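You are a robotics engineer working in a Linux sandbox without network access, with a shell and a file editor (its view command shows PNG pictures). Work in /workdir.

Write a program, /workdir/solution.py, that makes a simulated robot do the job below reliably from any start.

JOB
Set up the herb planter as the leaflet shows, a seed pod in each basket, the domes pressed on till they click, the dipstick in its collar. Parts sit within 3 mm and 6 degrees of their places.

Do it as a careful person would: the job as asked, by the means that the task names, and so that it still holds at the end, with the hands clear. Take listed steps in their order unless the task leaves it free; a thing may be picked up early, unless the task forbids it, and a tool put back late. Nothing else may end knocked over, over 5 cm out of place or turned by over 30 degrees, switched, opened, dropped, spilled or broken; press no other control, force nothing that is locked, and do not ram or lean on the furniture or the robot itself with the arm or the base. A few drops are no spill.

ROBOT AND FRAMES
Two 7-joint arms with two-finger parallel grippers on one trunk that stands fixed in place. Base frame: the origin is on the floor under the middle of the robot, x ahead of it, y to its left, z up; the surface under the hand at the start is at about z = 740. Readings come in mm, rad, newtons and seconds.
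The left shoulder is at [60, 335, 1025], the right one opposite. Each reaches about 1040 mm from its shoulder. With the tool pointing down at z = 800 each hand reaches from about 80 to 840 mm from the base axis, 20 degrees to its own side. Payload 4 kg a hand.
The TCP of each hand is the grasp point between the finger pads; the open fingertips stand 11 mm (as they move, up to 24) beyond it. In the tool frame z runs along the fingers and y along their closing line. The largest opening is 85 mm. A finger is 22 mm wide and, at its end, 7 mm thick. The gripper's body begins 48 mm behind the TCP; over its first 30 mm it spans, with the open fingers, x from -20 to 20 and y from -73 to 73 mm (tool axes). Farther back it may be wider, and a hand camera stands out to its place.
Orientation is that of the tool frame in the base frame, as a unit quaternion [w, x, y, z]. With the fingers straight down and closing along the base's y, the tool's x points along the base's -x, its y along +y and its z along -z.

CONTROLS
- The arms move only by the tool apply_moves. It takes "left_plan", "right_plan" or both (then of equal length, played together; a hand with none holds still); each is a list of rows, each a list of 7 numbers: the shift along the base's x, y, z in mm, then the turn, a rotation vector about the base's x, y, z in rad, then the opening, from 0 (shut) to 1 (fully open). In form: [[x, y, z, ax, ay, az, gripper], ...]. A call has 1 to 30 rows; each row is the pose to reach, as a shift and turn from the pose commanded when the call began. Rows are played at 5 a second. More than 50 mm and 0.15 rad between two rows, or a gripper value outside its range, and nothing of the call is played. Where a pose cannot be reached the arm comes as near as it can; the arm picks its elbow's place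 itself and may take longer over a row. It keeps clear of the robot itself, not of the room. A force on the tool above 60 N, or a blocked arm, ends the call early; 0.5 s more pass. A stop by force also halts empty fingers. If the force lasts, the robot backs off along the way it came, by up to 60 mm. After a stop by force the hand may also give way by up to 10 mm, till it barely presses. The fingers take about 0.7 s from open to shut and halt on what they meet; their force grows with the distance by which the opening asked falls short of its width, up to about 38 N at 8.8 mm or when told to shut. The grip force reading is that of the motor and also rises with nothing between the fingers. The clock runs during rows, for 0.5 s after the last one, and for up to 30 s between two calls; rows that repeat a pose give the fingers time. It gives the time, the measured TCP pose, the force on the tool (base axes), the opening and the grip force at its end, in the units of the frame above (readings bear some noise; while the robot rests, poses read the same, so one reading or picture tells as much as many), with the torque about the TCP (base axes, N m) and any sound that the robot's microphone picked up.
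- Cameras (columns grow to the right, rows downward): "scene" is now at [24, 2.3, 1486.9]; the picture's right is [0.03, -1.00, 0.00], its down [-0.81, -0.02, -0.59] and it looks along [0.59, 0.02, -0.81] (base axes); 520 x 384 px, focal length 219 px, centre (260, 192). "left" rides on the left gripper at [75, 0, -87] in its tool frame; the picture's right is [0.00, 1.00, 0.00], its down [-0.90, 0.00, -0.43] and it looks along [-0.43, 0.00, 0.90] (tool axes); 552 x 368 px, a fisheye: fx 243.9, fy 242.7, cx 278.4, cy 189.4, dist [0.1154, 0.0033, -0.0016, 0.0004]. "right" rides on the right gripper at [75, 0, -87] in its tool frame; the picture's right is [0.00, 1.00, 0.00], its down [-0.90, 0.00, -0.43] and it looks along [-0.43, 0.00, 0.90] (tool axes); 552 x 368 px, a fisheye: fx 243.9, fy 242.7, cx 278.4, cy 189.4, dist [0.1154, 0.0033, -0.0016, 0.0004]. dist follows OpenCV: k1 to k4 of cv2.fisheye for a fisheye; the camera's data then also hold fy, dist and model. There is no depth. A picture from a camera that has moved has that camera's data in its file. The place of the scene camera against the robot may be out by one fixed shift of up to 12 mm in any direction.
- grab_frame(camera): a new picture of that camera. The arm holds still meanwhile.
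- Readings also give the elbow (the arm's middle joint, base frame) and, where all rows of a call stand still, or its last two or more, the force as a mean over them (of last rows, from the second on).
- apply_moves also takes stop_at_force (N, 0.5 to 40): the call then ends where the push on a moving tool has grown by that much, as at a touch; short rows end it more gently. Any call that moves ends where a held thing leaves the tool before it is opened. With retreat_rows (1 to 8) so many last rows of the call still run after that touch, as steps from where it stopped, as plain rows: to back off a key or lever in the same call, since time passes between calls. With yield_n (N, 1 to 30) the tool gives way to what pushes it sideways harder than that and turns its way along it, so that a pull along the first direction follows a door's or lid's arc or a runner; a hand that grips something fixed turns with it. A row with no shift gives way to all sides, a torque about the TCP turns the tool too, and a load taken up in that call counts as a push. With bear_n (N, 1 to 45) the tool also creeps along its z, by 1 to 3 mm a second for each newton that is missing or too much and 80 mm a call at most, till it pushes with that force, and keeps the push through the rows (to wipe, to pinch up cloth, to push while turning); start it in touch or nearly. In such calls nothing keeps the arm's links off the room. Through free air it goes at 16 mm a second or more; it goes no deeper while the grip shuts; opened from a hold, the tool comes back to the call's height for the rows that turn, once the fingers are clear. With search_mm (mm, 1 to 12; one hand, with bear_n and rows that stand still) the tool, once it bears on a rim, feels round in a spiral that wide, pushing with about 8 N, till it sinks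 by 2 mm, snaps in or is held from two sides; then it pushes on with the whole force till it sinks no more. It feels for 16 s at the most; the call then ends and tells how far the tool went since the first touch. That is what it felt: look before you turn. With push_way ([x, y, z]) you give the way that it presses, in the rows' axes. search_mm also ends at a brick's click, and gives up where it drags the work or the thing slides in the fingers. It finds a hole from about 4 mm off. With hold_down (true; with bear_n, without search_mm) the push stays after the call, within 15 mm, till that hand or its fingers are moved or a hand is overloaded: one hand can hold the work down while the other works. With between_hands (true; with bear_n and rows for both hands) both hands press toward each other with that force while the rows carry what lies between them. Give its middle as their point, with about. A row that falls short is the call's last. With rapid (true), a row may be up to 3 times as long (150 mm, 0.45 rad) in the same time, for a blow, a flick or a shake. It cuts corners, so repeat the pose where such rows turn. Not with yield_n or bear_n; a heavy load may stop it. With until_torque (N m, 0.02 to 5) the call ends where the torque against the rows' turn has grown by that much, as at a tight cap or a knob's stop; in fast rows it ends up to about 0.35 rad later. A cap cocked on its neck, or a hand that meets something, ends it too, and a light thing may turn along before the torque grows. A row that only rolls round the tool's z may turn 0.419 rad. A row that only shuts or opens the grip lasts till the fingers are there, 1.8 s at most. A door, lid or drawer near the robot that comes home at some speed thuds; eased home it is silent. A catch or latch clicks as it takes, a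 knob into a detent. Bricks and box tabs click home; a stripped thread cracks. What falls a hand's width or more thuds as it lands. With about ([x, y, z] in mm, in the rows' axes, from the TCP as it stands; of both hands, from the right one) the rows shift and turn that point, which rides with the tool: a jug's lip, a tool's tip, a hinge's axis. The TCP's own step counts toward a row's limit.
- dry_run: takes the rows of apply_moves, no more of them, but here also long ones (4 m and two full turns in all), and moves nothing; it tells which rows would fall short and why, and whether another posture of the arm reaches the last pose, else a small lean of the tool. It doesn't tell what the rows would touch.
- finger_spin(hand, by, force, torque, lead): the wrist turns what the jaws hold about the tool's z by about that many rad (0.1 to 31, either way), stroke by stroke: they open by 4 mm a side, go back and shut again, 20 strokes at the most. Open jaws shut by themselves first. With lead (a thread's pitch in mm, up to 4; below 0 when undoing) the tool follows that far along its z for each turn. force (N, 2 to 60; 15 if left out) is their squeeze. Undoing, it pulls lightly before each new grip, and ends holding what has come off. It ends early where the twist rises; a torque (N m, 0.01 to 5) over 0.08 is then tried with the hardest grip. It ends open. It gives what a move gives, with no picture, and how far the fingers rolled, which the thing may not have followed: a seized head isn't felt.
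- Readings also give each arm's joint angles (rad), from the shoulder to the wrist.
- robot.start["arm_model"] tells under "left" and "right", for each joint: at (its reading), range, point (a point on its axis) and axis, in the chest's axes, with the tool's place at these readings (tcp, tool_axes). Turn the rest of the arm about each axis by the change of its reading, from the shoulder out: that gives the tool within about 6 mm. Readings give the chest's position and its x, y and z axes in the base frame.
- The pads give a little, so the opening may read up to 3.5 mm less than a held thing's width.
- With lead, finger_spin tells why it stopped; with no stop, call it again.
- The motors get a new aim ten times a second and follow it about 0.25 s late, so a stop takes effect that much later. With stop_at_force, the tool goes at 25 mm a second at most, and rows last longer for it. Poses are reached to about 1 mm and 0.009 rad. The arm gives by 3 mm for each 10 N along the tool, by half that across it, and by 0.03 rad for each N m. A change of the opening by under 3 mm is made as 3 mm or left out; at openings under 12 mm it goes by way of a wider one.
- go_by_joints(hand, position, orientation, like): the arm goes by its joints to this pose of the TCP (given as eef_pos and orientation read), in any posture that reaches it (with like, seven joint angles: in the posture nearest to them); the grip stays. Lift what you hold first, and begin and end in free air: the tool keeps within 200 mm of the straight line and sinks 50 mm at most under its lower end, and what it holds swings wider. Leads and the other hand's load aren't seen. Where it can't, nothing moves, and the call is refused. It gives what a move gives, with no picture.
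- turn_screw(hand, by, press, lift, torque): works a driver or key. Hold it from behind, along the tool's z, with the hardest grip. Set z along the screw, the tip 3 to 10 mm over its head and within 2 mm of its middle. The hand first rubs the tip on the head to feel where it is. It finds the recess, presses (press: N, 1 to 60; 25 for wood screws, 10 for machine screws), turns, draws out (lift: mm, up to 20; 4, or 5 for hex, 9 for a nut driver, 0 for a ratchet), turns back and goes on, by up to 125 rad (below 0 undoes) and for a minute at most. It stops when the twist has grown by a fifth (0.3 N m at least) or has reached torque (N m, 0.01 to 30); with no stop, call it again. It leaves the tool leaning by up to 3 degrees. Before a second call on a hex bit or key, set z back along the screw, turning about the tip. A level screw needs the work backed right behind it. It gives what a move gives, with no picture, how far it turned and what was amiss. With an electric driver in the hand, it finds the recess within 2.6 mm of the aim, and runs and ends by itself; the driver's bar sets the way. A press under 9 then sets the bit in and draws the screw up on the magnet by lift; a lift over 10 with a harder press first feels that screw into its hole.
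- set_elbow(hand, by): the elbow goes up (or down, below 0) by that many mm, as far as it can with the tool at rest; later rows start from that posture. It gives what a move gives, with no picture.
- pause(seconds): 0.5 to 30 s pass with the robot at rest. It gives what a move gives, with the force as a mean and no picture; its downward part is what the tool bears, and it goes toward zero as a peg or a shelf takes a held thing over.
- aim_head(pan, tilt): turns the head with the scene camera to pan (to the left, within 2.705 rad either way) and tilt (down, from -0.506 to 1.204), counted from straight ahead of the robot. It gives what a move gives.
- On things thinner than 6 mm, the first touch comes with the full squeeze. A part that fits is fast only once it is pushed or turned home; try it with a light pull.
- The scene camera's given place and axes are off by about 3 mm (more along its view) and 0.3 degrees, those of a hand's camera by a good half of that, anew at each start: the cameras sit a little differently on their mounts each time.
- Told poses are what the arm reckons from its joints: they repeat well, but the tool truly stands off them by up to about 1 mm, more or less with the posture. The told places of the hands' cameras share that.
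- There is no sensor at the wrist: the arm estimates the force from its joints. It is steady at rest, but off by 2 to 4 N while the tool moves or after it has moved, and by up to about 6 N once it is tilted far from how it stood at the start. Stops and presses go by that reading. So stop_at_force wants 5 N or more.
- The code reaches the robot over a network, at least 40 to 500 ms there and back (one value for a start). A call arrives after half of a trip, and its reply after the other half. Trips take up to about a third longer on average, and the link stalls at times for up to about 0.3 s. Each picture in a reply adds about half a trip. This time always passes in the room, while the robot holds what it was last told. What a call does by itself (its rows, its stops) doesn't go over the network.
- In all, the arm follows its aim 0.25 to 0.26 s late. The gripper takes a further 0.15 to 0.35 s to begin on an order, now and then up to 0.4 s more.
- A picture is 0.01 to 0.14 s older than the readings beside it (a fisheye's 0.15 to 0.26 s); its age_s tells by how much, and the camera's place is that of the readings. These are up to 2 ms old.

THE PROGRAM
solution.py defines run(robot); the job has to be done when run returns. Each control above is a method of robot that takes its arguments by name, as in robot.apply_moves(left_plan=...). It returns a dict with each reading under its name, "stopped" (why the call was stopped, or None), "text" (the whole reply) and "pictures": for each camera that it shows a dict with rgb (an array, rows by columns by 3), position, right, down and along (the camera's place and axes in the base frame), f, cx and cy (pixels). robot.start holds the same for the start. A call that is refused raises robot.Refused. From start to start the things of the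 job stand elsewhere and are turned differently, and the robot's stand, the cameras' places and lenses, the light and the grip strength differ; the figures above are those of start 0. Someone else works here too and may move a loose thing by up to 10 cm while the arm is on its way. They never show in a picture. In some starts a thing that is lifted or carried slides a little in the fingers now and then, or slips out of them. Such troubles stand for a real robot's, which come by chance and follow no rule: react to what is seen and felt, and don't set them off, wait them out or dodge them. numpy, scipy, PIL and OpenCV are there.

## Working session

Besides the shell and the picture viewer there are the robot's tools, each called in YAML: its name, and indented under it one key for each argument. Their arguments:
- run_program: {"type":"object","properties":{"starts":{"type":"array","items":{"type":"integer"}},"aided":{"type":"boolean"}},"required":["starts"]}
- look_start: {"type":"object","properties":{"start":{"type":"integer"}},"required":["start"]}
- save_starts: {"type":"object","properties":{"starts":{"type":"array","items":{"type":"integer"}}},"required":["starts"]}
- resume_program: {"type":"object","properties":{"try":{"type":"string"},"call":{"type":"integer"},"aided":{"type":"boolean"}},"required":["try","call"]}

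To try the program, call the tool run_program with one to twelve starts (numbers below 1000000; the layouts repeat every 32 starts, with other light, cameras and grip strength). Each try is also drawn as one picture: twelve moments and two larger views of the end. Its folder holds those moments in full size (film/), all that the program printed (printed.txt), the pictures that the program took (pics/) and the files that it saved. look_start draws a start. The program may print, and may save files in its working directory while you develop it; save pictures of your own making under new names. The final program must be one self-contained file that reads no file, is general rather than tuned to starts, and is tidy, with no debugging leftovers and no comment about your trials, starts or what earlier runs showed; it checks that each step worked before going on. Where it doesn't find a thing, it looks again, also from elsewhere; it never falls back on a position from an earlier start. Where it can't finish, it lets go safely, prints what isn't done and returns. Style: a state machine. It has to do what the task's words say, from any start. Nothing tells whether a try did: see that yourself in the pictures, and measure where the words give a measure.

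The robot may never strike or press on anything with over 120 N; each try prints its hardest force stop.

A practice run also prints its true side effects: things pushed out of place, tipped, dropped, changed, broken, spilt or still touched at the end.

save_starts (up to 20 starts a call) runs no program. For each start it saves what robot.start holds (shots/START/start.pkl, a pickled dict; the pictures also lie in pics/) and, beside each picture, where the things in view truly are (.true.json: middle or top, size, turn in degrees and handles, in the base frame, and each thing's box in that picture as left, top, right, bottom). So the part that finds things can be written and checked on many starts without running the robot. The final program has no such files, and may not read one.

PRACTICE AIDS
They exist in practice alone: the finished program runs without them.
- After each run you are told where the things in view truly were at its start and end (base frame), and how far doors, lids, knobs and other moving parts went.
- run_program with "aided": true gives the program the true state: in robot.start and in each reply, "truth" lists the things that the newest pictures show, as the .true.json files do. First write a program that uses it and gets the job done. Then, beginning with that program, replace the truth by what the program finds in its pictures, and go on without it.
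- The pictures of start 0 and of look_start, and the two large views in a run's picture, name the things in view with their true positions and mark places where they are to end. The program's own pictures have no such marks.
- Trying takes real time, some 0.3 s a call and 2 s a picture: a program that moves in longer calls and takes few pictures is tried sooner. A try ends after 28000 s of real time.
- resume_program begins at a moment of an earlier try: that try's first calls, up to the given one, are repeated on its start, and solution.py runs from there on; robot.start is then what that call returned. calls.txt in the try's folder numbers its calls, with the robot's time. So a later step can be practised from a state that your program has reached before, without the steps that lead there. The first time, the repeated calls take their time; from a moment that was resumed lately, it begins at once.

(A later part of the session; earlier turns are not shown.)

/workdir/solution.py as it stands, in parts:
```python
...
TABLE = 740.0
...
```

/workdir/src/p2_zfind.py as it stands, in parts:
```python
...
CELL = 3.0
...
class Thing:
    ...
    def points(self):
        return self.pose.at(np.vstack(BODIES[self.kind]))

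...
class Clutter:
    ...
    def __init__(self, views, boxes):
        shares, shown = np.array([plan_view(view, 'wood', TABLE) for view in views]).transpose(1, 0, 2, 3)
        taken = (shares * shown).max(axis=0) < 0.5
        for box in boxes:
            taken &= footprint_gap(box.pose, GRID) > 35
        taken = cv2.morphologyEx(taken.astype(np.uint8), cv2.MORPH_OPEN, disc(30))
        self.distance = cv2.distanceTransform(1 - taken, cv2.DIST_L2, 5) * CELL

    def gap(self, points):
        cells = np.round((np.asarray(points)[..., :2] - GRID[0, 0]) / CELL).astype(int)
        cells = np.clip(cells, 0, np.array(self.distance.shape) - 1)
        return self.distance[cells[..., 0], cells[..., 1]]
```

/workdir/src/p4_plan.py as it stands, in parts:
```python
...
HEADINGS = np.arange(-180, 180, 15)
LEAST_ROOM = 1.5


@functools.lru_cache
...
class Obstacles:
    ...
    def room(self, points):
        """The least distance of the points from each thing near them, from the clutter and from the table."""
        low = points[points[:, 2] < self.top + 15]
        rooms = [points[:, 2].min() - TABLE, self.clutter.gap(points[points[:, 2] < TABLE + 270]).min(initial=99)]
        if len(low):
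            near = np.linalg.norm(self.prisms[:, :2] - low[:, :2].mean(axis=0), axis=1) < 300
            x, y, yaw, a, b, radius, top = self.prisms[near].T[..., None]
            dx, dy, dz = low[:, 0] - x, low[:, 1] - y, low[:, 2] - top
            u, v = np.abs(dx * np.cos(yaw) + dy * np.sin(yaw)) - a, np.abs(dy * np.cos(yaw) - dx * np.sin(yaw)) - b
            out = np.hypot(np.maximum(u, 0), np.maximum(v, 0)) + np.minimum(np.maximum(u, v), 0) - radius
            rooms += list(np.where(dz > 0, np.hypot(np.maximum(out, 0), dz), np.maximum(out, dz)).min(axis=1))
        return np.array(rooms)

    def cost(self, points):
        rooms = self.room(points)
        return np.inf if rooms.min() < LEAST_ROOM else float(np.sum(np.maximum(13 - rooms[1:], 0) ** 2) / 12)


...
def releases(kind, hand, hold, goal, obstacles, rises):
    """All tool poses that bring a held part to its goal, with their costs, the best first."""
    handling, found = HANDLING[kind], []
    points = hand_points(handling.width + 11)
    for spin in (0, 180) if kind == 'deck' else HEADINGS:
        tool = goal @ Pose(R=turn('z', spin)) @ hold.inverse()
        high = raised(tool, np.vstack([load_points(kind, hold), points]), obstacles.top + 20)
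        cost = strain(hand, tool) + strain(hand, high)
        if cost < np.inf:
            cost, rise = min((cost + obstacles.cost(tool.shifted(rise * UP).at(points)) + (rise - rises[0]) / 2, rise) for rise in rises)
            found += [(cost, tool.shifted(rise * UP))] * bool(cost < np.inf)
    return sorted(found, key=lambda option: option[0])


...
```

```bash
            options.append((strain(hand, tool) + strain(hand, tool.shifted(30 * UP)) + slant / 4 + swing, len(options), hand, tool))
        _, _, hand, tool = min(options)
        self.use(hand)
        self.travel(tool, 0.0)
        self.arm.grip(0.0)
        self.arm.trim(tool.shifted(12 * UP))
        high = self.arm.lower(tool.p[2] - 3) - 3
        self.note('touch', high)
        for force in (28, 38, 45):
            if not any('snap' in sound for sound in self.sounds):
                self.arm.press(force)
        if any('snap' in sound for sound in self.sounds):
            self.clicked.add(slot)
        self.arm.lift(45)
        return self.choose

    def search(self):
        return self.finish

    def back_off(self):
        if self.arm.holding:
            self.travel(self.arm.aim)
            return self.carry
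        self.travel(self.arm.aim)
        return self.choose

    def finish(self):
        self.park()
        undone = [f'{len(self.scene.missing(kind))} x {kind}' for kind in STEPS if self.scene.missing(kind)]
        print('Not done: ' + ', '.join(undone) if undone else 'The planter is set up.', self.clicked)

    def note(self, *a):
        pass


def run(robot):
    Job(robot).run()
E
python - <<'E'
s=open('p2_zfind.py').read()
s=s.replace("def try_pose(kind, guess, views, slide):","def try_pose(kind, guess, views, slide, turning=15):").replace("freedom(slide, 0, 15 if fallen else 0)","freedom(slide, 0, turning if fallen else 0)")
s=s.replace("def find_parts(views, wanted, kinds, fallen=False):","def find_parts(views, wanted, kinds, fallen=()):")
a=s.index("    for tone, rivals, height in"); b=s.index("        tried = []\n        for place in filter(wanted")
s=s[:a]+'''    for tone, rivals, standing, lying in (('dark', ('basket', 'pod'), 32, 16), ('red', ('dipstick',), 88, 11),
                                          ('clear', ('dome',), 19, 22)):
        if not set(rivals) & set(kinds):
            continue
        places = [(place, False) for place in spots(views, tone, TABLE + standing)]
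        if set(rivals) & set(fallen):
            places += [(place, True) for place in spots(views, tone, TABLE + lying)]
        tried = []
        for place, down in places:
            explained = any(gap(place, thing.middle) < 28 and thing.score > 0.7 for thing in things)
            if wanted(place) and not explained and all(gap(place, other) > 12 or down != flag for other, flag in tried):
                tried.append((place, down))
                things.append(identify(rivals, place, views, fallen=down))
'''+s[s.index("    parts = []"):]
open('p2_zfind.py','w').write(s)
E
cat > ../dev/harness.py <<'E'


# ---- dev harness
import builtins, pickle, traceback, time as _time
_LOG = open('log.txt', 'w')
_print = builtins.print
def print(*a):
    _print(*a, file=_LOG, flush=True)
    if str(a[0]).startswith(('Not done', 'The planter', 'Setback', 'CRASH')): _print(*a)
np.set_printoptions(suppress=True, precision=1, linewidth=200)
_KIND = {'planter tank': 'tank', 'planter deck': 'deck', 'net basket': 'basket', 'peat seed pod': 'pod', 'water dipstick': 'dipstick', 'seedling dome': 'dome'}
_META = []
class Spy:
    def __init__(s, robot): s._r = robot; s.start = robot.start; s.Refused = robot.Refused; s.n = 0; s.truth = None; s.clock = 0; s.job = None; s.state = ''
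    def __getattr__(s, name):
        def f(**kw):
            r = getattr(s._r, name)(**kw); s.n += 1
            s.clock = r.get('clock', s.clock)
            if r.get('truth') is not None: s.truth = r['truth']
            if name == 'grab_frame':
                a = s.job.arms[kw['camera']]
                _META.append(dict(n=s.n, tag=s.state, hand=a.hand, pos=list(r['pictures'][a.hand]['position']), tcp=a.pose.p, w=a.width, mount=(a.mount.p, a.mount.R), all=r.get('truth'),
                                  kind=s.job.errand and s.job.kind, hold=s.job.hold and (s.job.hold.p, s.job.hold.R), holding=a.holding, planter=(s.job.scene.planter.p, s.job.scene.planter.R)))
                pickle.dump(_META, open('meta.pkl', 'wb'))
            odd = [str(r.get('heard') or ''), (r['stopped'] or '')[:70]] + [k + str(v)[:120] for k, v in r.items() if 'out of reach' in k or 'fall short' in k]
            if any(odd): print('   !', s.n, name, *odd)
            return r
        return f
def _truth(job, kind, place):
    ts = [t for t in (job.robot.truth or []) if _KIND.get(t['name']) == kind]
    return min(ts, key=lambda t: np.linalg.norm(np.array(t['centre']) - place)) if ts else None
def _wrap(name):
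    f = getattr(Job, name)
    def g(self):
        r = self.robot; r.state = name; e = self.errand
        info = f'{e.thing.kind} at {e.thing.middle} lean {e.thing.pose.lean:.0f} {e.grasp.hand} head {wrap(heading_of(e.grasp.tool)):.0f}/{wrap(heading_of(e.release)):.0f} slant {e.grasp.slant} slot {e.slot} cost {e.cost:.1f}' if name == 'approach' else ''
        print(f'[{r.n} t{r.clock:.0f}] {name}', info)
        return f(self)
    g.__name__ = name
    setattr(Job, name, g)
for _n in 'prepare choose approach look_again take carry insert release press search back_off finish put_down inspect reseat stock_take examine'.split():
    if hasattr(Job, _n): _wrap(_n)
def _trace(cls, name, show):
    f = getattr(cls, name)
    def g(self, *a, **k):
        out = f(self, *a, **k); print('    ', name, *show(self, out, *a)); return out
    setattr(cls, name, g)
_trace(Arm, 'lower', lambda s, o, h: ('short %.1f' % o, 'xy err', (s.pose.p - s.aim.p)[:2], 'F', s.reading[s.hand + '_ft_force']))
_trace(Arm, 'trim', lambda s, o, g: ('left', s.pose.p - g.p, np.degrees(rotation_between(g.R, s.pose.R))))
_trace(Arm, 'grip', lambda s, o, w: (w, '->', s.width))
_trace(Arm, 'press', lambda s, o, f: (f, s.pose.p))
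_trace(Arm, 'calibrate', lambda s, o, p: (s.mount.p,))
_trace(Job, 'track', lambda s, o, t, v, sl: (t.kind, t.middle, o if o is None else round(o, 1)))
_trace(Job, 'note_parts', lambda s, o, *a: [' '.join('%s%s' % (t.kind[:3], t.middle[:2].round().astype(int)) + ('' if t.upright else 'L%d/%d' % (t.pose.lean, bearing(t.pose.axis))) for t in o)])
_trace(Job, 'see_planter', lambda s, o, *a: (o and (o.p, round(o.yaw, 2)), (lambda t: t and (t['centre'], t['yaw']))(_truth(s, 'tank', s.scene.tank.middle))))
def _load(s, o, v):
    P = v.tool @ s.hold; t = _truth(s, s.kind, P.p)
    return ('grip pt', s.hold.at([0, 0, s.handling.grip]), 'foot', P.p, 'lean %.1f' % P.lean, 'yaw %.2f' % P.yaw if s.kind == 'deck' else '', t and (t['centre'], t['foot_top_z'][0], t['tilt'], t['yaw']))
_trace(Job, 'see_load', _load)
_trace(Job, 'see_seated', lambda s, o, v, k, sl, p: (k, sl, o, (lambda t: t and (t['centre'], t['foot_top_z'][0], t['tilt']))(_truth(s, k, s.scene.seat(k, sl).p + 30 * UP))))
Job.note = lambda s, *a: print('    ', *a)
def run(robot):
    spy = Spy(robot); job = Job(spy); spy.job = job
    if 'dev_hook' in globals(): dev_hook(job)
    try: job.run()
    except Exception: print('CRASH', traceback.format_exc()[-900:])
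E
cat > ../mk.sh <<'E'
#!/bin/bash
# usage: mk.sh [extra dev files]   (no argument: the clean program)
cd /workdir; cat src/p[1-5]_*.py "$@" > solution.py; python -c "import ast;ast.parse(open('solution.py').read())"; wc -l solution.py
E
chmod +x ../mk.sh; ../mk.sh dev/harness.py
cd ../dev; cat > t8.py <<'E'
import glob,time,json,pickle
for f in sorted(glob.glob('/workdir/src/p[1-5]_*.py')): exec(open(f).read())
np.set_printoptions(suppress=True,precision=1,linewidth=200)
KIND={'planter tank':'tank','planter deck':'deck','net basket':'basket','peat seed pod':'pod','water dipstick':'dipstick','seedling dome':'dome','dipstick holder':'holder'}
class C:
    def gap(s,p): p=np.asarray(p); return np.hypot(np.maximum(885-p[...,0],0),np.maximum(np.abs(p[...,1]-30)-225,0))
def scene_of(n):
    T={}
    for f in glob.glob(f'/workdir/shots/{n}/pics/*.true.json'):
        j=json.load(open(f)); j=j if isinstance(j,list) else j.get('things') or list(j.values())[0]
        for t in j:
            if t['name'] in KIND: T[t['name'],tuple(t['centre'])]=Thing(KIND[t['name']],Pose([*t['centre'][:2],t['foot_top_z'][0]],turn('z',t['yaw'])))
    T=list(T.values()); s=Scene(clutter=C(),loose=[t for t in T if t.kind not in('tank','holder')]); s.set_planter([t for t in T if t.kind=='tank'][0].pose)
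    s.holder=([t for t in T if t.kind=='holder']+[None])[0]; return s
if __name__=='__main__':
  for n in range(16):
    s=scene_of(n); out=[]; t0=time.time()
    for kind in STEPS:
        while s.missing(kind):
            th=[t for t in s.loose if t.kind==kind]; E=errands(s,th)
            if not E: out.append('NONE '+kind+str([t.middle for t in th])); break
            e=E[0]; s.loose.remove(e.thing); s.seated[kind,e.slot]=np.zeros(2)
            out.append('%s%s%d c%.0f r%.0f'%(kind[:2],e.grasp.hand[0].upper(),e.grasp.slant,e.cost,(e.release@e.grasp.hold).p[2]-e.goal.p[2]))
    print(n,'|'.join(out),round(time.time()-t0))
E
python t8.py
```

```text
1363 solution.py
0 deR30 c5 r-2|baR10 c6 r16|baL0 c8 r12|baR10 c9 r16|baR30 c16 r16|poL10 c6 r16|poR10 c8 r16|poR30 c11 r20|poL20 c12 r20|diR10 c7 r7|doL30 c7 r-0|doL30 c8 r-0|doL30 c10 r-0|doL30 c12 r-0 5
1 deR30 c6 r-2|baR10 c6 r16|baR10 c7 r16|baL10 c7 r16|baR10 c9 r16|poR10 c6 r16|poR10 c6 r16|poR10 c9 r16|NONE pod[array([880., 268., 774.])]|diR10 c7 r7|doL30 c6 r-0|doL30 c7 r-0|doR30 c7 r-0|doR30 c10 r-0 5
2 deR30 c7 r-2|baR10 c6 r16|baL10 c6 r16|baL10 c7 r16|baL10 c7 r16|poL10 c5 r16|poL10 c5 r16|poR10 c7 r16|poR30 c11 r20|diR10 c8 r7|doL30 c6 r-0|doL30 c7 r-0|doL30 c8 r-0|doL30 c9 r-0 6
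3 deR30 c6 r-2|baL10 c6 r16|baL10 c6 r16|baR0 c8 r12|baR20 c13 r16|poR10 c6 r16|poR10 c6 r16|poL10 c7 r16|poR30 c11 r20|diR10 c6 r7|doR30 c6 r-0|doL30 c6 r-0|doR30 c8 r-0|doL30 c9 r-0 5
4 deR30 c6 r-2|baL10 c6 r16|baR10 c6 r16|baL10 c6 r16|baL20 c12 r16|poR10 c6 r16|poL10 c7 r16|poL20 c9 r20|poR20 c9 r20|diR10 c7 r7|doL30 c6 r-0|doL30 c7 r-0|doL30 c7 r-0|doL30 c9 r-0 5
5 deR30 c9 r-2|baL10 c6 r16|baL10 c7 r16|baR10 c8 r16|baL10 c10 r16|poL10 c5 r16|poL10 c5 r16|poL10 c8 r20|poR30 c12 r20|diR10 c8 r7|doR30 c6 r-0|doL30 c6 r-0|doR30 c8 r-0|doL30 c9 r-0 5
6 deR30 c7 r-2|baR10 c6 r16|baL10 c6 r16|baR0 c7 r12|baL10 c7 r16|poL10 c6 r16|poR10 c6 r16|poR10 c7 r16|poR10 c8 r16|diR10 c7 r7|doL30 c5 r-0|doR30 c6 r-0|doR30 c8 r-0|NONE dome[array([897., 217., 759.])] 7
7 deL30 c6 r-2|baL10 c6 r16|baR10 c7 r16|baR10 c8 r16|baL10 c10 r16|poL10 c6 r16|poL10 c6 r16|poR10 c9 r20|NONE pod[array([ 878., -198.,  774.])]|diR10 c7 r7|doL30 c7 r-0|doL30 c9 r-0|doR30 c9 r-0|doL30 c11 r-0 5
8 deL30 c6 r-2|baL10 c6 r16|baL10 c7 r16|baL0 c8 r12|baR10 c8 r16|poL0 c6 r16|poL10 c7 r16|poR10 c8 r16|poL30 c10 r20|diR10 c7 r7|doL30 c5 r-0|doL30 c6 r-0|doR30 c7 r-0|doL30 c8 r-0 6
9 deR30 c7 r-2|baL10 c6 r16|baR0 c8 r12|baR10 c10 r16|baL10 c11 r16|poR10 c7 r16|poL10 c7 r20|poL0 c8 r16|poR40 c14 r20|diR10 c7 r7|doL30 c6 r-0|doL30 c8 r-0|doL30 c11 r-0|doR30 c15 r-0 5
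10 deL30 c6 r-2|baR10 c6 r16|baL10 c6 r16|baL10 c9 r16|baR20 c15 r16|poL10 c5 r16|poR10 c6 r20|poL0 c6 r16|poR10 c9 r20|diR20 c10 r11|doL30 c7 r-0|doR30 c7 r-0|doL30 c11 r-0|doL30 c12 r-0 7
11 deR30 c8 r-2|baR10 c7 r16|baR10 c7 r16|baR10 c9 r16|baL10 c11 r16|poL10 c6 r16|poL10 c8 r16|poR10 c9 r16|poR30 c15 r20|diR10 c7 r7|doR30 c7 r-0|doR30 c8 r-0|doR30 c10 r-0|NONE dome[array([878., 191., 759.])] 5
12 deL30 c6 r-2|baR10 c6 r16|baL10 c7 r16|baL10 c8 r16|baR20 c12 r16|poL10 c6 r16|poL10 c6 r16|poR10 c7 r16|poL20 c9 r20|diR10 c9 r7|doR30 c6 r-0|doL30 c6 r-0|doR30 c6 r-0|doR30 c9 r-0 5
13 deL30 c8 r-2|baR10 c6 r16|baR0 c7 r12|baL10 c7 r16|baR0 c8 r12|poR10 c7 r16|poL10 c7 r16|poL20 c9 r20|poR20 c10 r20|diR10 c7 r7|doR30 c6 r-0|doR30 c7 r-0|doL30 c8 r-0|doR30 c10 r-0 6
14 deR30 c6 r-2|baR10 c7 r16|baR10 c7 r16|baL0 c8 r12|NONE basket[array([ 870., -196.,  776.])]|poR10 c1 r12|poL10 c5 r16|poL10 c6 r16|poR10 c7 r16|diR10 c8 r7|doR30 c4 r-0|doL30 c6 r-0|doL30 c8 r-0|doR30 c8 r-0 6
15 deL30 c7 r-2|baR10 c6 r16|baL10 c6 r16|baL10 c7 r16|baL10 c8 r16|poR10 c6 r16|poR10 c7 r16|poL0 c7 r16|poR10 c10 r16|diR10 c7 r7|doR30 c6 r-0|doL30 c6 r-0|doR30 c9 r-0|doL30 c10 r-0 5
```

```bash
cd /workdir; wc -l src/*; python - <<'E'
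s=open('src/p4_plan.py').read()
s=s.replace("+ (rise - rises[0]) / 2, rise)","+ 1.4 * (rise - rises[0]), rise)")
s=s.replace("""        rooms = [points[:, 2].min() - TABLE, self.clutter.gap(points[points[:, 2] < TABLE + 270]).min(initial=99)]
""","""        rooms = [self.clutter.gap(points[points[:, 2] < TABLE + 270]).min(initial=99), points[:, 2].min() - TABLE]
""").replace("from each thing near them, from the clutter and from the table","from the clutter, from the table and from each thing near them")
s=s.replace("""        return np.inf if rooms.min() < LEAST_ROOM else float(np.sum(np.maximum(13 - rooms[1:], 0) ** 2) / 12)""",
"""        if rooms[0] < -CLUTTER_SLACK or rooms[1:].min() < LEAST_ROOM:
            return np.inf
        return float(np.sum(np.maximum(13 - np.delete(rooms, 1), 0) ** 2) / 12)""")
s=s.replace("LEAST_ROOM = 1.5\n","LEAST_ROOM = 1.5\nCLUTTER_SLACK = 25.0  # the clutter's map also holds the ground that it hides\n")
open('src/p4_plan.py','w').write(s)
s=open('src/p2_zfind.py').read()
s=s.replace("self.distance = cv2.distanceTransform(1 - taken, cv2.DIST_L2, 5) * CELL","self.distance = (cv2.distanceTransform(1 - taken, cv2.DIST_L2, 5) - cv2.distanceTransform(taken, cv2.DIST_L2, 5)) * CELL")
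open('src/p2_zfind.py','w').write(s)
E
./mk.sh dev/harness.py
```

```text
  143 src/p1_shapes.py
  187 src/p2_vision.py
  181 src/p2_zfind.py
  164 src/p3_arm.py
  235 src/p4_plan.py
  387 src/p5_job.py
 1297 total
1366 solution.py
```

run_program:
  starts: [1,11]
  aided: true

```text
start 1: the program ran to its end; ended at 626 s after 563 calls; force stops 0; side effects: hp plug3 is still touched; picture: runs/009_start1/film.png
truly, at the start (base frame, mm): planter tank middle [604.0, -57.0, 775.0], turned -93.0 degrees; planter deck middle [747.0, -64.0, 758.0], turned -91.0 degrees; net basket middle [480.0, 104.0, 767.0], turned 95.0 degrees; peat seed pod middle [880.0, 268.0, 772.0], turned -153.0 degrees; net basket middle [495.0, 219.0, 767.0], turned 43.0 degrees; peat seed pod middle [515.0, -81.0, 772.0], turned -169.0 degrees; net basket middle [637.0, -553.0, 767.0], turned -82.0 degrees; peat seed pod middle [550.0, -441.0, 772.0], turned 175.0 degrees; net basket middle [430.0, -88.0, 767.0], turned 128.0 degrees; peat seed pod middle [596.0, -389.0, 772.0], turned 145.0 degrees; water dipstick middle [714.0, -430.0, 790.0], turned -99.0 degrees; seedling dome middle [643.0, 160.0, 758.0], turned -118.0 degrees; seedling dome middle [724.0, 168.0, 758.0], turned -94.0 degrees; seedling dome middle [811.0, -365.0, 758.0], turned 171.0 degrees; seedling dome middle [416.0, -460.0, 758.0], turned 144.0 degrees
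truly, at the end (base frame, mm): planter tank middle [605.0, -58.0, 775.0], turned -93.0 degrees; planter deck middle [605.0, -59.0, 819.0], turned -93.0 degrees; net basket middle [611.0, 56.0, 800.0], turned 89.0 degrees; peat seed pod middle [880.0, 268.0, 772.0], turned -153.0 degrees; net basket middle [602.0, -109.0, 800.0], turned 25.0 degrees; peat seed pod middle [603.0, -108.0, 809.0], turned -144.0 degrees; net basket middle [601.0, -173.0, 800.0], turned -26.0 degrees; peat seed pod middle [550.0, -441.0, 772.0], turned 175.0 degrees; net basket middle [608.0, -8.0, 800.0], turned 141.0 degrees; peat seed pod middle [470.0, -485.0, 979.0], turned 127.0 degrees; water dipstick middle [714.0, -430.0, 790.0], turned -99.0 degrees; seedling dome middle [643.0, 160.0, 758.0], turned -118.0 degrees; seedling dome middle [724.0, 168.0, 758.0], turned -94.0 degrees; seedling dome middle [811.0, -365.0, 758.0], turned 171.0 degrees; seedling dome middle [416.0, -460.0, 758.0], turned 144.0 degrees; dipstick holder middle [714.0, -430.0, 765.0], turned -99.0 degrees
Setback: the pod does not go into its seat
Setback: the pod does not go into its seat
Setback: the pod does not go into its seat
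Setback: the pod does not go into its seat
Setback: the pod does not go into its seat
Setback: the pod does not go into its seat
Setback: the pod does not go into its seat
Setback: the pod does not go into its seat
Setback: the pod does not go into its seat
Setback: the pod does not go into its seat
Setback: the pod does not go into its seat
Not done: 3 x pod, 1 x dipstick, 4 x dome set()

start 11: the program ran to its end; ended at 840 s after 551 calls; force stops 0; side effects: hp plug1 is still touched; picture: runs/009_start11/film.png
truly, at the start (base frame, mm): planter tank middle [457.0, -123.0, 775.0], turned 45.0 degrees; planter deck middle [693.0, -38.0, 758.0], turned -87.0 degrees; net basket middle [684.0, 318.0, 767.0], turned 27.0 degrees; peat seed pod middle [701.0, 205.0, 772.0], turned 3.0 degrees; net basket middle [420.0, 77.0, 767.0], turned 173.0 degrees; peat seed pod middle [607.0, 159.0, 772.0], turned 44.0 degrees; net basket middle [578.0, -316.0, 767.0], turned -158.0 degrees; peat seed pod middle [843.0, -480.0, 772.0], turned 167.0 degrees; net basket middle [699.0, -486.0, 767.0], turned -79.0 degrees; peat seed pod middle [759.0, -265.0, 772.0], turned 105.0 degrees; water dipstick middle [621.0, -405.0, 790.0], turned -71.0 degrees; seedling dome middle [438.0, 203.0, 758.0], turned -120.0 degrees; seedling dome middle [878.0, 191.0, 758.0], turned -116.0 degrees; seedling dome middle [444.0, -444.0, 758.0], turned -36.0 degrees; seedling dome middle [872.0, -402.0, 758.0], turned 105.0 degrees; dipstick holder middle [621.0, -405.0, 765.0], turned -71.0 degrees
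truly, at the end (base frame, mm): planter tank middle [457.0, -123.0, 775.0], turned 45.0 degrees; planter deck middle [456.0, -124.0, 819.0], turned -135.0 degrees; net basket middle [375.0, -205.0, 800.0], turned -33.0 degrees; peat seed pod middle [701.0, 205.0, 772.0], turned 3.0 degrees; net basket middle [537.0, -44.0, 800.0], turned 156.0 degrees; peat seed pod middle [472.0, 485.0, 973.0], turned 53.0 degrees; net basket middle [420.0, -158.0, 800.0], turned -122.0 degrees; peat seed pod middle [843.0, -480.0, 772.0], turned 167.0 degrees; net basket middle [492.0, -87.0, 800.0], turned -41.0 degrees; peat seed pod middle [759.0, -265.0, 772.0], turned 105.0 degrees; water dipstick middle [621.0, -405.0, 790.0], turned -71.0 degrees; seedling dome middle [438.0, 203.0, 758.0], turned -120.0 degrees; seedling dome middle [878.0, 191.0, 758.0], turned -116.0 degrees; seedling dome middle [444.0, -444.0, 758.0], turned -36.0 degrees; seedling dome middle [872.0, -402.0, 758.0], turned 105.0 degrees; dipstick holder middle [621.0, -405.0, 765.0], turned -71.0 degrees
Setback: the pod does not go into its seat
Setback: the pod does not go into its seat
Setback: the pod does not go into its seat
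Setback: the pod does not go into its seat
Setback: the pod does not go into its seat
Setback: the pod does not go into its seat
Setback: the pod does not go into its seat
Setback: the pod does not go into its seat
Setback: the pod does not go into its seat
Setback: the pod does not go into its seat
Setback: the pod does not go into its seat
Not done: 4 x pod, 1 x dipstick, 4 x dome set()
```

```bash
cd /workdir && ls && ls runs | tail -5 && wc -l src/*.py dev/*.py
```

```text
dev
mk.sh
pics
runs
shots
solution.py
src
start0
tab.py
008_start15
008_start35
008_start6
009_start1
009_start11
   143 src/p1_shapes.py
   187 src/p2_vision.py
   181 src/p2_zfind.py
   164 src/p3_arm.py
   238 src/p4_plan.py
   387 src/p5_job.py
    22 dev/c1.py
    24 dev/c2.py
    14 dev/data.py
    19 dev/e1.py
    26 dev/e2.py
   148 dev/e3.py
    59 dev/e4.py
    98 dev/e4base.py
    23 dev/geo.py
    66 dev/harness.py
    47 dev/lib0.py
     3 dev/quiet.py
    13 dev/sheet.py
    16 dev/t1.py
    17 dev/t2.py
    10 dev/t3.py
    23 dev/t4.py
    32 dev/t5.py
    28 dev/t5b.py
    19 dev/t6.py
    17 dev/t7.py
    24 dev/t8.py
    12 dev/tr.py
    28 dev/vis.py
  2088 total
```

```bash
cd /workdir && cat src/p1_shapes.py src/p2_vision.py
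```

```text
"""Sets up the herb planter: deck, baskets, seed pods, dipstick and domes, in the leaflet's order.

Things are found by fitting their outlines to the pictures of the hand cameras. A state machine
fetches one part after the other, aims it by eye, seats it and looks whether it sits.
Lengths are in mm and angles in degrees, unless a name says otherwise.
"""
import copy
import functools
import itertools
from dataclasses import dataclass, field

import cv2
import numpy as np
from scipy.spatial.transform import Rotation

TABLE = 740.0
WORK_X, WORK_Y = (280.0, 1030.0), (-670.0, 670.0)
UP = np.array([0.0, 0.0, 1.0])
HANDS = ('left', 'right')
SIDE = {'left': 1, 'right': -1}


# ---------------------------------------------------------------- geometry

def turn(axis, degrees):
    return Rotation.from_euler(axis, degrees, degrees=True).as_matrix()


def wrap(degrees, period=360.0):
    return (degrees + period / 2) % period - period / 2


def bearing(vector):
    return float(np.degrees(np.arctan2(vector[1], vector[0])))


def gap(a, b):
    """The distance of two points, seen from above."""
    return float(np.hypot(a[0] - b[0], a[1] - b[1]))


class Pose:
    """A place p and an orientation R. A thing's frame lies in the middle of its foot, z up."""

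    def __init__(self, p=(0, 0, 0), R=None):
        self.p = np.array(p, float)
        self.R = np.eye(3) if R is None else R

    def __matmul__(self, other):
        return Pose(self.at(other.p), self.R @ other.R)

    def at(self, points):
        return np.asarray(points, float) @ self.R.T + self.p

    def local(self, points):
        return (np.asarray(points, float) - self.p) @ self.R

    def inverse(self):
        return Pose(-self.p @ self.R, self.R.T)

    def shifted(self, shift):
        return Pose(self.p + shift, self.R)

    def turned(self, rotation_vector, pivot):
        R = Rotation.from_rotvec(rotation_vector).as_matrix()
        return Pose(pivot + R @ (self.p - pivot), R @ self.R)

    @property
    def axis(self):
        return self.R[:, 2]

    @property
    def yaw(self):
        return bearing(self.R[:, 0])

    @property
    def lean(self):
        return float(np.degrees(np.arccos(np.clip(self.R[2, 2], -1, 1))))


# ---------------------------------------------------------------- shapes

@dataclass
class Piece:
    """A convex piece of a thing, and the tone by which it stands out in a picture."""
    tone: str
    points: np.ndarray
    hole: bool = False


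def lathe(*profile, centre=0.0, steps=32):
    """The points of a round body, from its (radius, height) pairs."""
    a = np.linspace(0, 2 * np.pi, steps, endpoint=False)
    return np.vstack([np.c_[centre + r * np.cos(a), r * np.sin(a), np.full(steps, z)] for r, z in profile])


def slab(length, width, bottom, top, corner=0.1):
    """The points of a box with rounded corners."""
    arcs = lathe((corner, bottom), (corner, top), steps=12) @ turn('z', 15).T
    return arcs + np.sign(arcs) * [length / 2 - corner, width / 2 - corner, 0]


SLOTS = (-113.5, -50.0, 50.0, 113.5)
DECK_ON_TANK = 61.0
PLATE = Piece('green', slab(299.4, 95.5, 11, 15.5))
HOLES = [Piece('green', lathe((19.5, 10), (19.5, 16), centre=u), hole=True) for u in SLOTS]
FLANGE = [Piece('dark', lathe((23.9, 43.6), (23.9, 45.6))), Piece('dark', lathe((18.5, 46), (18.5, 55)))]
CAP = Piece('red', lathe((10.85, 76.5), (10.85, 90)))
SHAPES = {
    'tank': [Piece('white', slab(301.5, 97, 0, 69.3, corner=4))],
    'deck': [PLATE] + HOLES,
    'basket': [Piece('dark', lathe((13.4, 0), (17.7, 44)))] + FLANGE,
    'pod': [Piece('dark', lathe((11.2, 0), (14.2, 61)))],
    'dipstick': [CAP, Piece('white', lathe((4, 0), (4, 75)))],
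    'dome': [Piece('rim', lathe((22.3, 0), (22.6, 23), (20, 30), (16, 34.5), (10, 37)))],
}
SEATED_SHAPES = {**SHAPES, 'basket': FLANGE, 'dipstick': [CAP], 'pod': [Piece('brown', lathe((13.8, 52), (14.2, 61)))]}
BODIES = {kind: [piece.points for piece in shape if not piece.hole] for kind, shape in SHAPES.items()}
BODIES['deck'].append(lathe((13, 16), (13, 36)))
BODIES['holder'] = [lathe((28, 0), (28, 8)), lathe((13, 8), (13, 50))]


def fingertip(opening):
    """How far the fingertips stand beyond the TCP."""
    link = 57.15
    return 24 - link + np.sqrt(link ** 2 - (opening / 2 - 5) ** 2)


def gripper_blocks(opening):
    """Convex blocks that hold the fingers and the palm, in the tool frame."""
    h, e = opening / 2, fingertip(opening)
    finger = ((11, [(h, e), (h + 7, e), (h + 14, e - 22), (h + 16, e - 38), (h, e - 38)]),
              (19.5, [(h + 2, e - 48), (h + 17, e - 48), (25, -85), (6, -85)]),
              (14, [(h + 1, e - 38), (h + 30, e - 45), (h + 35, e - 55), (68, -85), (15, -85)]))
    blocks = [[(sx * x, sy * y, z) for sx in (-1, 1) for y, z in section] for x, section in finger for sy in (-1, 1)]
    blocks.append([(sx * x, sy * 32, z) for sx in (-1, 1) for sy in (-1, 1) for x, z in ((16, -48), (34, -66))])
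    return [np.array(block, float) for block in blocks]


def finger_pads(opening):
    h, e = opening / 2, fingertip(opening)
    section = ((h, e), (h + 7.5, e), (h + 7.5, e - 37), (h, e - 37))
    return [Piece('clear', np.array([(x, sy * y, z) for x in (-10, 10) for y, z in section])) for sy in (-1, 1)]


# ---------------------------------------------------------------- pictures

WOOD = np.array([155, 110, 63], np.float32)
EDGE_STEP = {'dark': 6.5, 'green': 7.0, 'red': 10.0, 'white': 12.0, 'clear': 4.0, 'rim': 7.0, 'brown': 4.0}


def ramp(value, low, high):
    return np.clip((value - low) / (high - low), 0, 1).astype(np.float32)


def sample(image, pixels):
    """Reads an image at pixels of the shape (rows, columns, 2); beyond its border it reads 0."""
    pixels = pixels.astype(np.float32)
    return cv2.remap(image, pixels[..., 0], pixels[..., 1], cv2.INTER_LINEAR)


class View:
    """A picture of a hand camera, with its colours balanced on the table and the gripper masked."""

    def __init__(self, picture, camera, blocks):
        self.camera = camera
        self.focal = np.array([picture['f'], picture.get('fy', picture['f'])])
        self.centre = np.array([picture['cx'], picture['cy']])
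        self.lens = [*picture['dist'][::-1], 1.0]
        rgb = cv2.GaussianBlur(picture['rgb'].astype(np.float32), (0, 0), 0.7)
        rows, columns = np.indices(rgb.shape[:2])
        self.free = (np.hypot(columns - self.centre[0], rows - self.centre[1]) < 1.17 * self.focal[0]).astype(np.float32)
        self.free[[0, 1, -2, -1]] = self.free[:, [0, 1, -2, -1]] = 0
        self.mask(blocks)
        r, g, b = rgb.transpose(2, 0, 1)
        wood = (r > 1.12 * g) & (r < 1.9 * g) & (g > 1.2 * b) & (r > 80) & (self.free > 0)
        if wood.sum() > 3000:
            rgb = rgb * (WOOD / np.median(rgb[wood], axis=0))
        self.rgb = rgb
        r, g, b = rgb.transpose(2, 0, 1)
        self.level = {'dark': -45 * np.log(g + 15), 'green': g - r, 'red': r - g, 'white': b.copy(), 'brown': r - b,
                      'clear': rgb.min(axis=2) - rgb.max(axis=2), 'rim': rgb}
        paleness = b / (np.maximum(r, g) + 1)
        warmth = (r - g) / (r + g + 20)
        self.share = {'dark': ramp(np.maximum(0.75 * r, g), 72, 50),
                      'green': ramp((g - np.maximum(r, b)) / (g + 10), 0.08, 0.2),
                      'red': ramp(warmth, 0.3, 0.4),
                      'white': ramp(paleness, 0.62, 0.74) * ramp(g, 55, 80),
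                      'clear': ramp(rgb.min(axis=2) / (rgb.max(axis=2) + 1), 0.3, 0.9),
                      'wood': ramp(warmth, 0.04, 0.08) * ramp(paleness, 0.70, 0.60) * ramp(r, 40, 60)}

    def project(self, points):
        d = self.camera.local(points)
        off = np.hypot(d[..., 0], d[..., 1]) + 1e-9
        angle = np.minimum(np.arctan2(off, d[..., 2]), 1.5)
        return self.centre + self.focal * d[..., :2] * (angle * np.polyval(self.lens, angle ** 2) / off)[..., None]

    def flat(self, points):
        """A projection in which straight lines stay straight."""
        d = self.camera.local(points)
        return (d[:, :2] / np.maximum(d[:, 2:], 1.0)).astype(np.float32)

    def sees(self, points):
        return sample(self.free, self.project(points).reshape(1, -1, 2))[0] > 0.99

    def rim(self, points, spacing=3.0):
        """Points of a convex piece that lie along its outline, and the way the outline runs there."""
        corners = points[cv2.convexHull(self.flat(points), returnPoints=False)[:, 0]]
        sides = np.roll(corners, -1, axis=0) - corners
        pixels = self.project(corners)
        ends = np.r_[0, np.cumsum(np.linalg.norm(np.roll(pixels, -1, axis=0) - pixels, axis=1))]
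        along = np.arange(spacing / 2, ends[-1], max(spacing, ends[-1] / 240))
        k = np.searchsorted(ends, along) - 1
        return corners[k] + sides[k] * ((along - ends[k]) / (ends[k + 1] - ends[k]))[:, None], sides[k]

    def region(self, bodies, margin=0):
        """The pixels that these convex bodies cover."""
        image = np.zeros(self.free.shape, np.uint8)
        for points in bodies:
            rim = self.project(self.rim(points)[0])
            if len(rim) > 2:
                cv2.fillPoly(image, [np.round(rim * 8).astype(np.int32)], 1, shift=3)
        return cv2.dilate(image, np.ones((3, 3), np.uint8), iterations=margin) > 0

    def mask(self, bodies):
        self.free = self.free * ~self.region(bodies, margin=3)

    def without(self, shape, pose):
        """This view, with the pixels of a thing in the foreground left out."""
        view = copy.copy(self)
        view.mask([pose.at(piece.points) for piece in shape if not piece.hole])
        return view

    def outline(self, shape, pose):
        """For each piece: its tone, its visible outline's points and their outward normals in the picture."""
        solids = [(piece, cv2.convexHull(self.flat(pose.at(piece.points)))[:, 0]) for piece in shape if not piece.hole]
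        for piece in shape:
            points = pose.at(piece.points)
            if piece.hole:
                low, high = np.split(points, 2)
                far_wall = np.sum((high - high.mean(axis=0)) * (high - self.camera.p), axis=1) > 0
                points = np.where(far_wall[:, None], low, high)
            points, ways = self.rim(points)
            if not len(points):
                continue
            keep = self.sees(points)
            for other, hull in solids:
                if other is not piece and not piece.hole and (other.tone == piece.tone or piece.tone == 'white'):
                    side, off = np.roll(hull, -1, axis=0) - hull, self.flat(points)[:, None] - hull
                    keep &= (side[:, 0] * off[..., 1] - side[:, 1] * off[..., 0]).min(axis=1) < 0
            if keep.any():
                points, ways = points[keep], ways[keep]
                way = self.project(points + 0.01 * ways) - self.project(points)
                normals = way[:, ::-1] * [1, -1] / (np.linalg.norm(way, axis=1, keepdims=True) + 1e-12)
                yield piece.tone, points, -normals if piece.hole else normals

    def edges(self, tone, points, normals, reach):
        """Along each normal, the offsets and strengths of the three best steps out of this tone."""
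        offsets = np.arange(-reach - 1.5, reach + 6.6, 0.5)
        pixels = self.project(points)[:, None] + offsets[:, None] * normals[:, None]
        level, free = sample(self.level[tone], pixels), sample(self.free, pixels) > 0.5
        fall = (level[:, :-4] - level[:, 4:]) / 2
        if tone == 'rim':
            fall = np.linalg.norm(fall, axis=2)
        before, here, after = fall[:, :-12], fall[:, 1:-11], fall[:, 2:-10]
        peak = (here >= before) & (here > after) & free[:, 3:-13]
        strength = np.where(peak, np.tanh(np.maximum(here / EDGE_STEP[tone] - 0.2, 0)), 0)
        if tone == 'rim':  # glass shows many edges; its outline is the one with a calm ground beyond it
            beyond = np.max([fall[:, k:k + here.shape[1]] for k in range(6, 13)], axis=0)
            strength *= ramp(beyond / (here + 6), 0.8, 0.2)
        place = offsets[3:-13] + 0.25 * (after - before) / np.maximum(2 * here - before - after, 1e-3)
        best = np.argsort(-strength, axis=1)[:, :3]
        return np.take_along_axis(place, best, 1), np.take_along_axis(strength, best, 1)


# ---------------------------------------------------------------- fitting

@dataclass
class Fit:
    pose: Pose
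    support: float = 0.0
    points: int = 0


def freedom(slide, rise=0.0, yaw=0.0, lean=0.0):
    """How far a pose may be off, as the columns of a matrix of shifts and turns."""
    sizes = np.r_[slide, slide, rise, np.radians([lean, lean, yaw])]
    return np.diag(sizes)[:, sizes > 0]


def agree(slopes, places, strengths, start, tries, tolerance):
    """The step of the pose that brings most outline points onto edges, and each point's agreement."""
    size = slopes.shape[1]
    steps = np.random.default_rng(0).normal(size=(tries, size)) * 1.2
    steps[0] = 0
    widths = np.geomspace(np.clip(np.median(np.linalg.norm(slopes, axis=1)) / 2, 1, 5) if tries > 1 else 1.0, 0.7, 8)
    for width in widths:
        miss = places - (steps @ slopes.T)[..., None]
        likely = strengths * np.exp(-0.5 * (miss / width) ** 2)
        share = likely / (likely.sum(axis=2, keepdims=True) + 0.15) / (4 * width ** 2)
        normal = np.einsum('tn,ni,nj->tij', share.sum(axis=2), slopes, slopes, optimize=True) + np.eye(size)
        steps = np.linalg.solve(normal, ((share * places).sum(axis=2) @ slopes - start)[..., None])[..., 0]
    miss = places - (steps @ slopes.T)[..., None]
    agreement = (strengths * np.exp(-0.5 * (miss / tolerance) ** 2)).max(axis=2)
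    best = np.argmax(agreement.sum(axis=1) - np.sum((steps + start) ** 2, axis=1))
    return steps[best], agreement[best]


def fit(shape, guess, views, basis, pivot=None, rounds=3):
    """Moves a shape from the guess, within the freedom of the basis, till its outline lies on edges."""
    pivot = guess.p if pivot is None else pivot
    state, pose, agreement = np.zeros(basis.shape[1]), guess, np.zeros(0)
    for round_ in range(rounds):
        slopes, edges = [], []
        centre = pivot + basis[:3] @ state
        for view in views:
            for tone, points, normals in view.outline(shape, pose):
                moves = basis[:3].T + np.cross(basis[3:].T, (points - centre)[:, None])
                flow = (view.project(points[:, None] + 0.01 * moves) - view.project(points)[:, None]) * 100
                slopes.append(np.einsum('nki,ni->nk', flow, normals))
                reach = min(2.5 * np.linalg.norm(slopes[-1], axis=1).max() + 3, 40) if round_ == 0 else 5
                edges.append(view.edges(tone, points, normals, reach))
        if sum(map(len, slopes)) < 12:
            return Fit(guess)
        places, strengths = (np.vstack(column) for column in zip(*edges))
        step, agreement = agree(np.vstack(slopes), places, strengths, state, tries=40 if round_ == 0 else 1,
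                                tolerance=1.2 if len(views) == 1 else 1.8)
        state = state + step
        pose = guess.turned(basis[3:] @ state, pivot).shifted(basis[:3] @ state)
    return Fit(pose, float(agreement.mean()), len(agreement))
```

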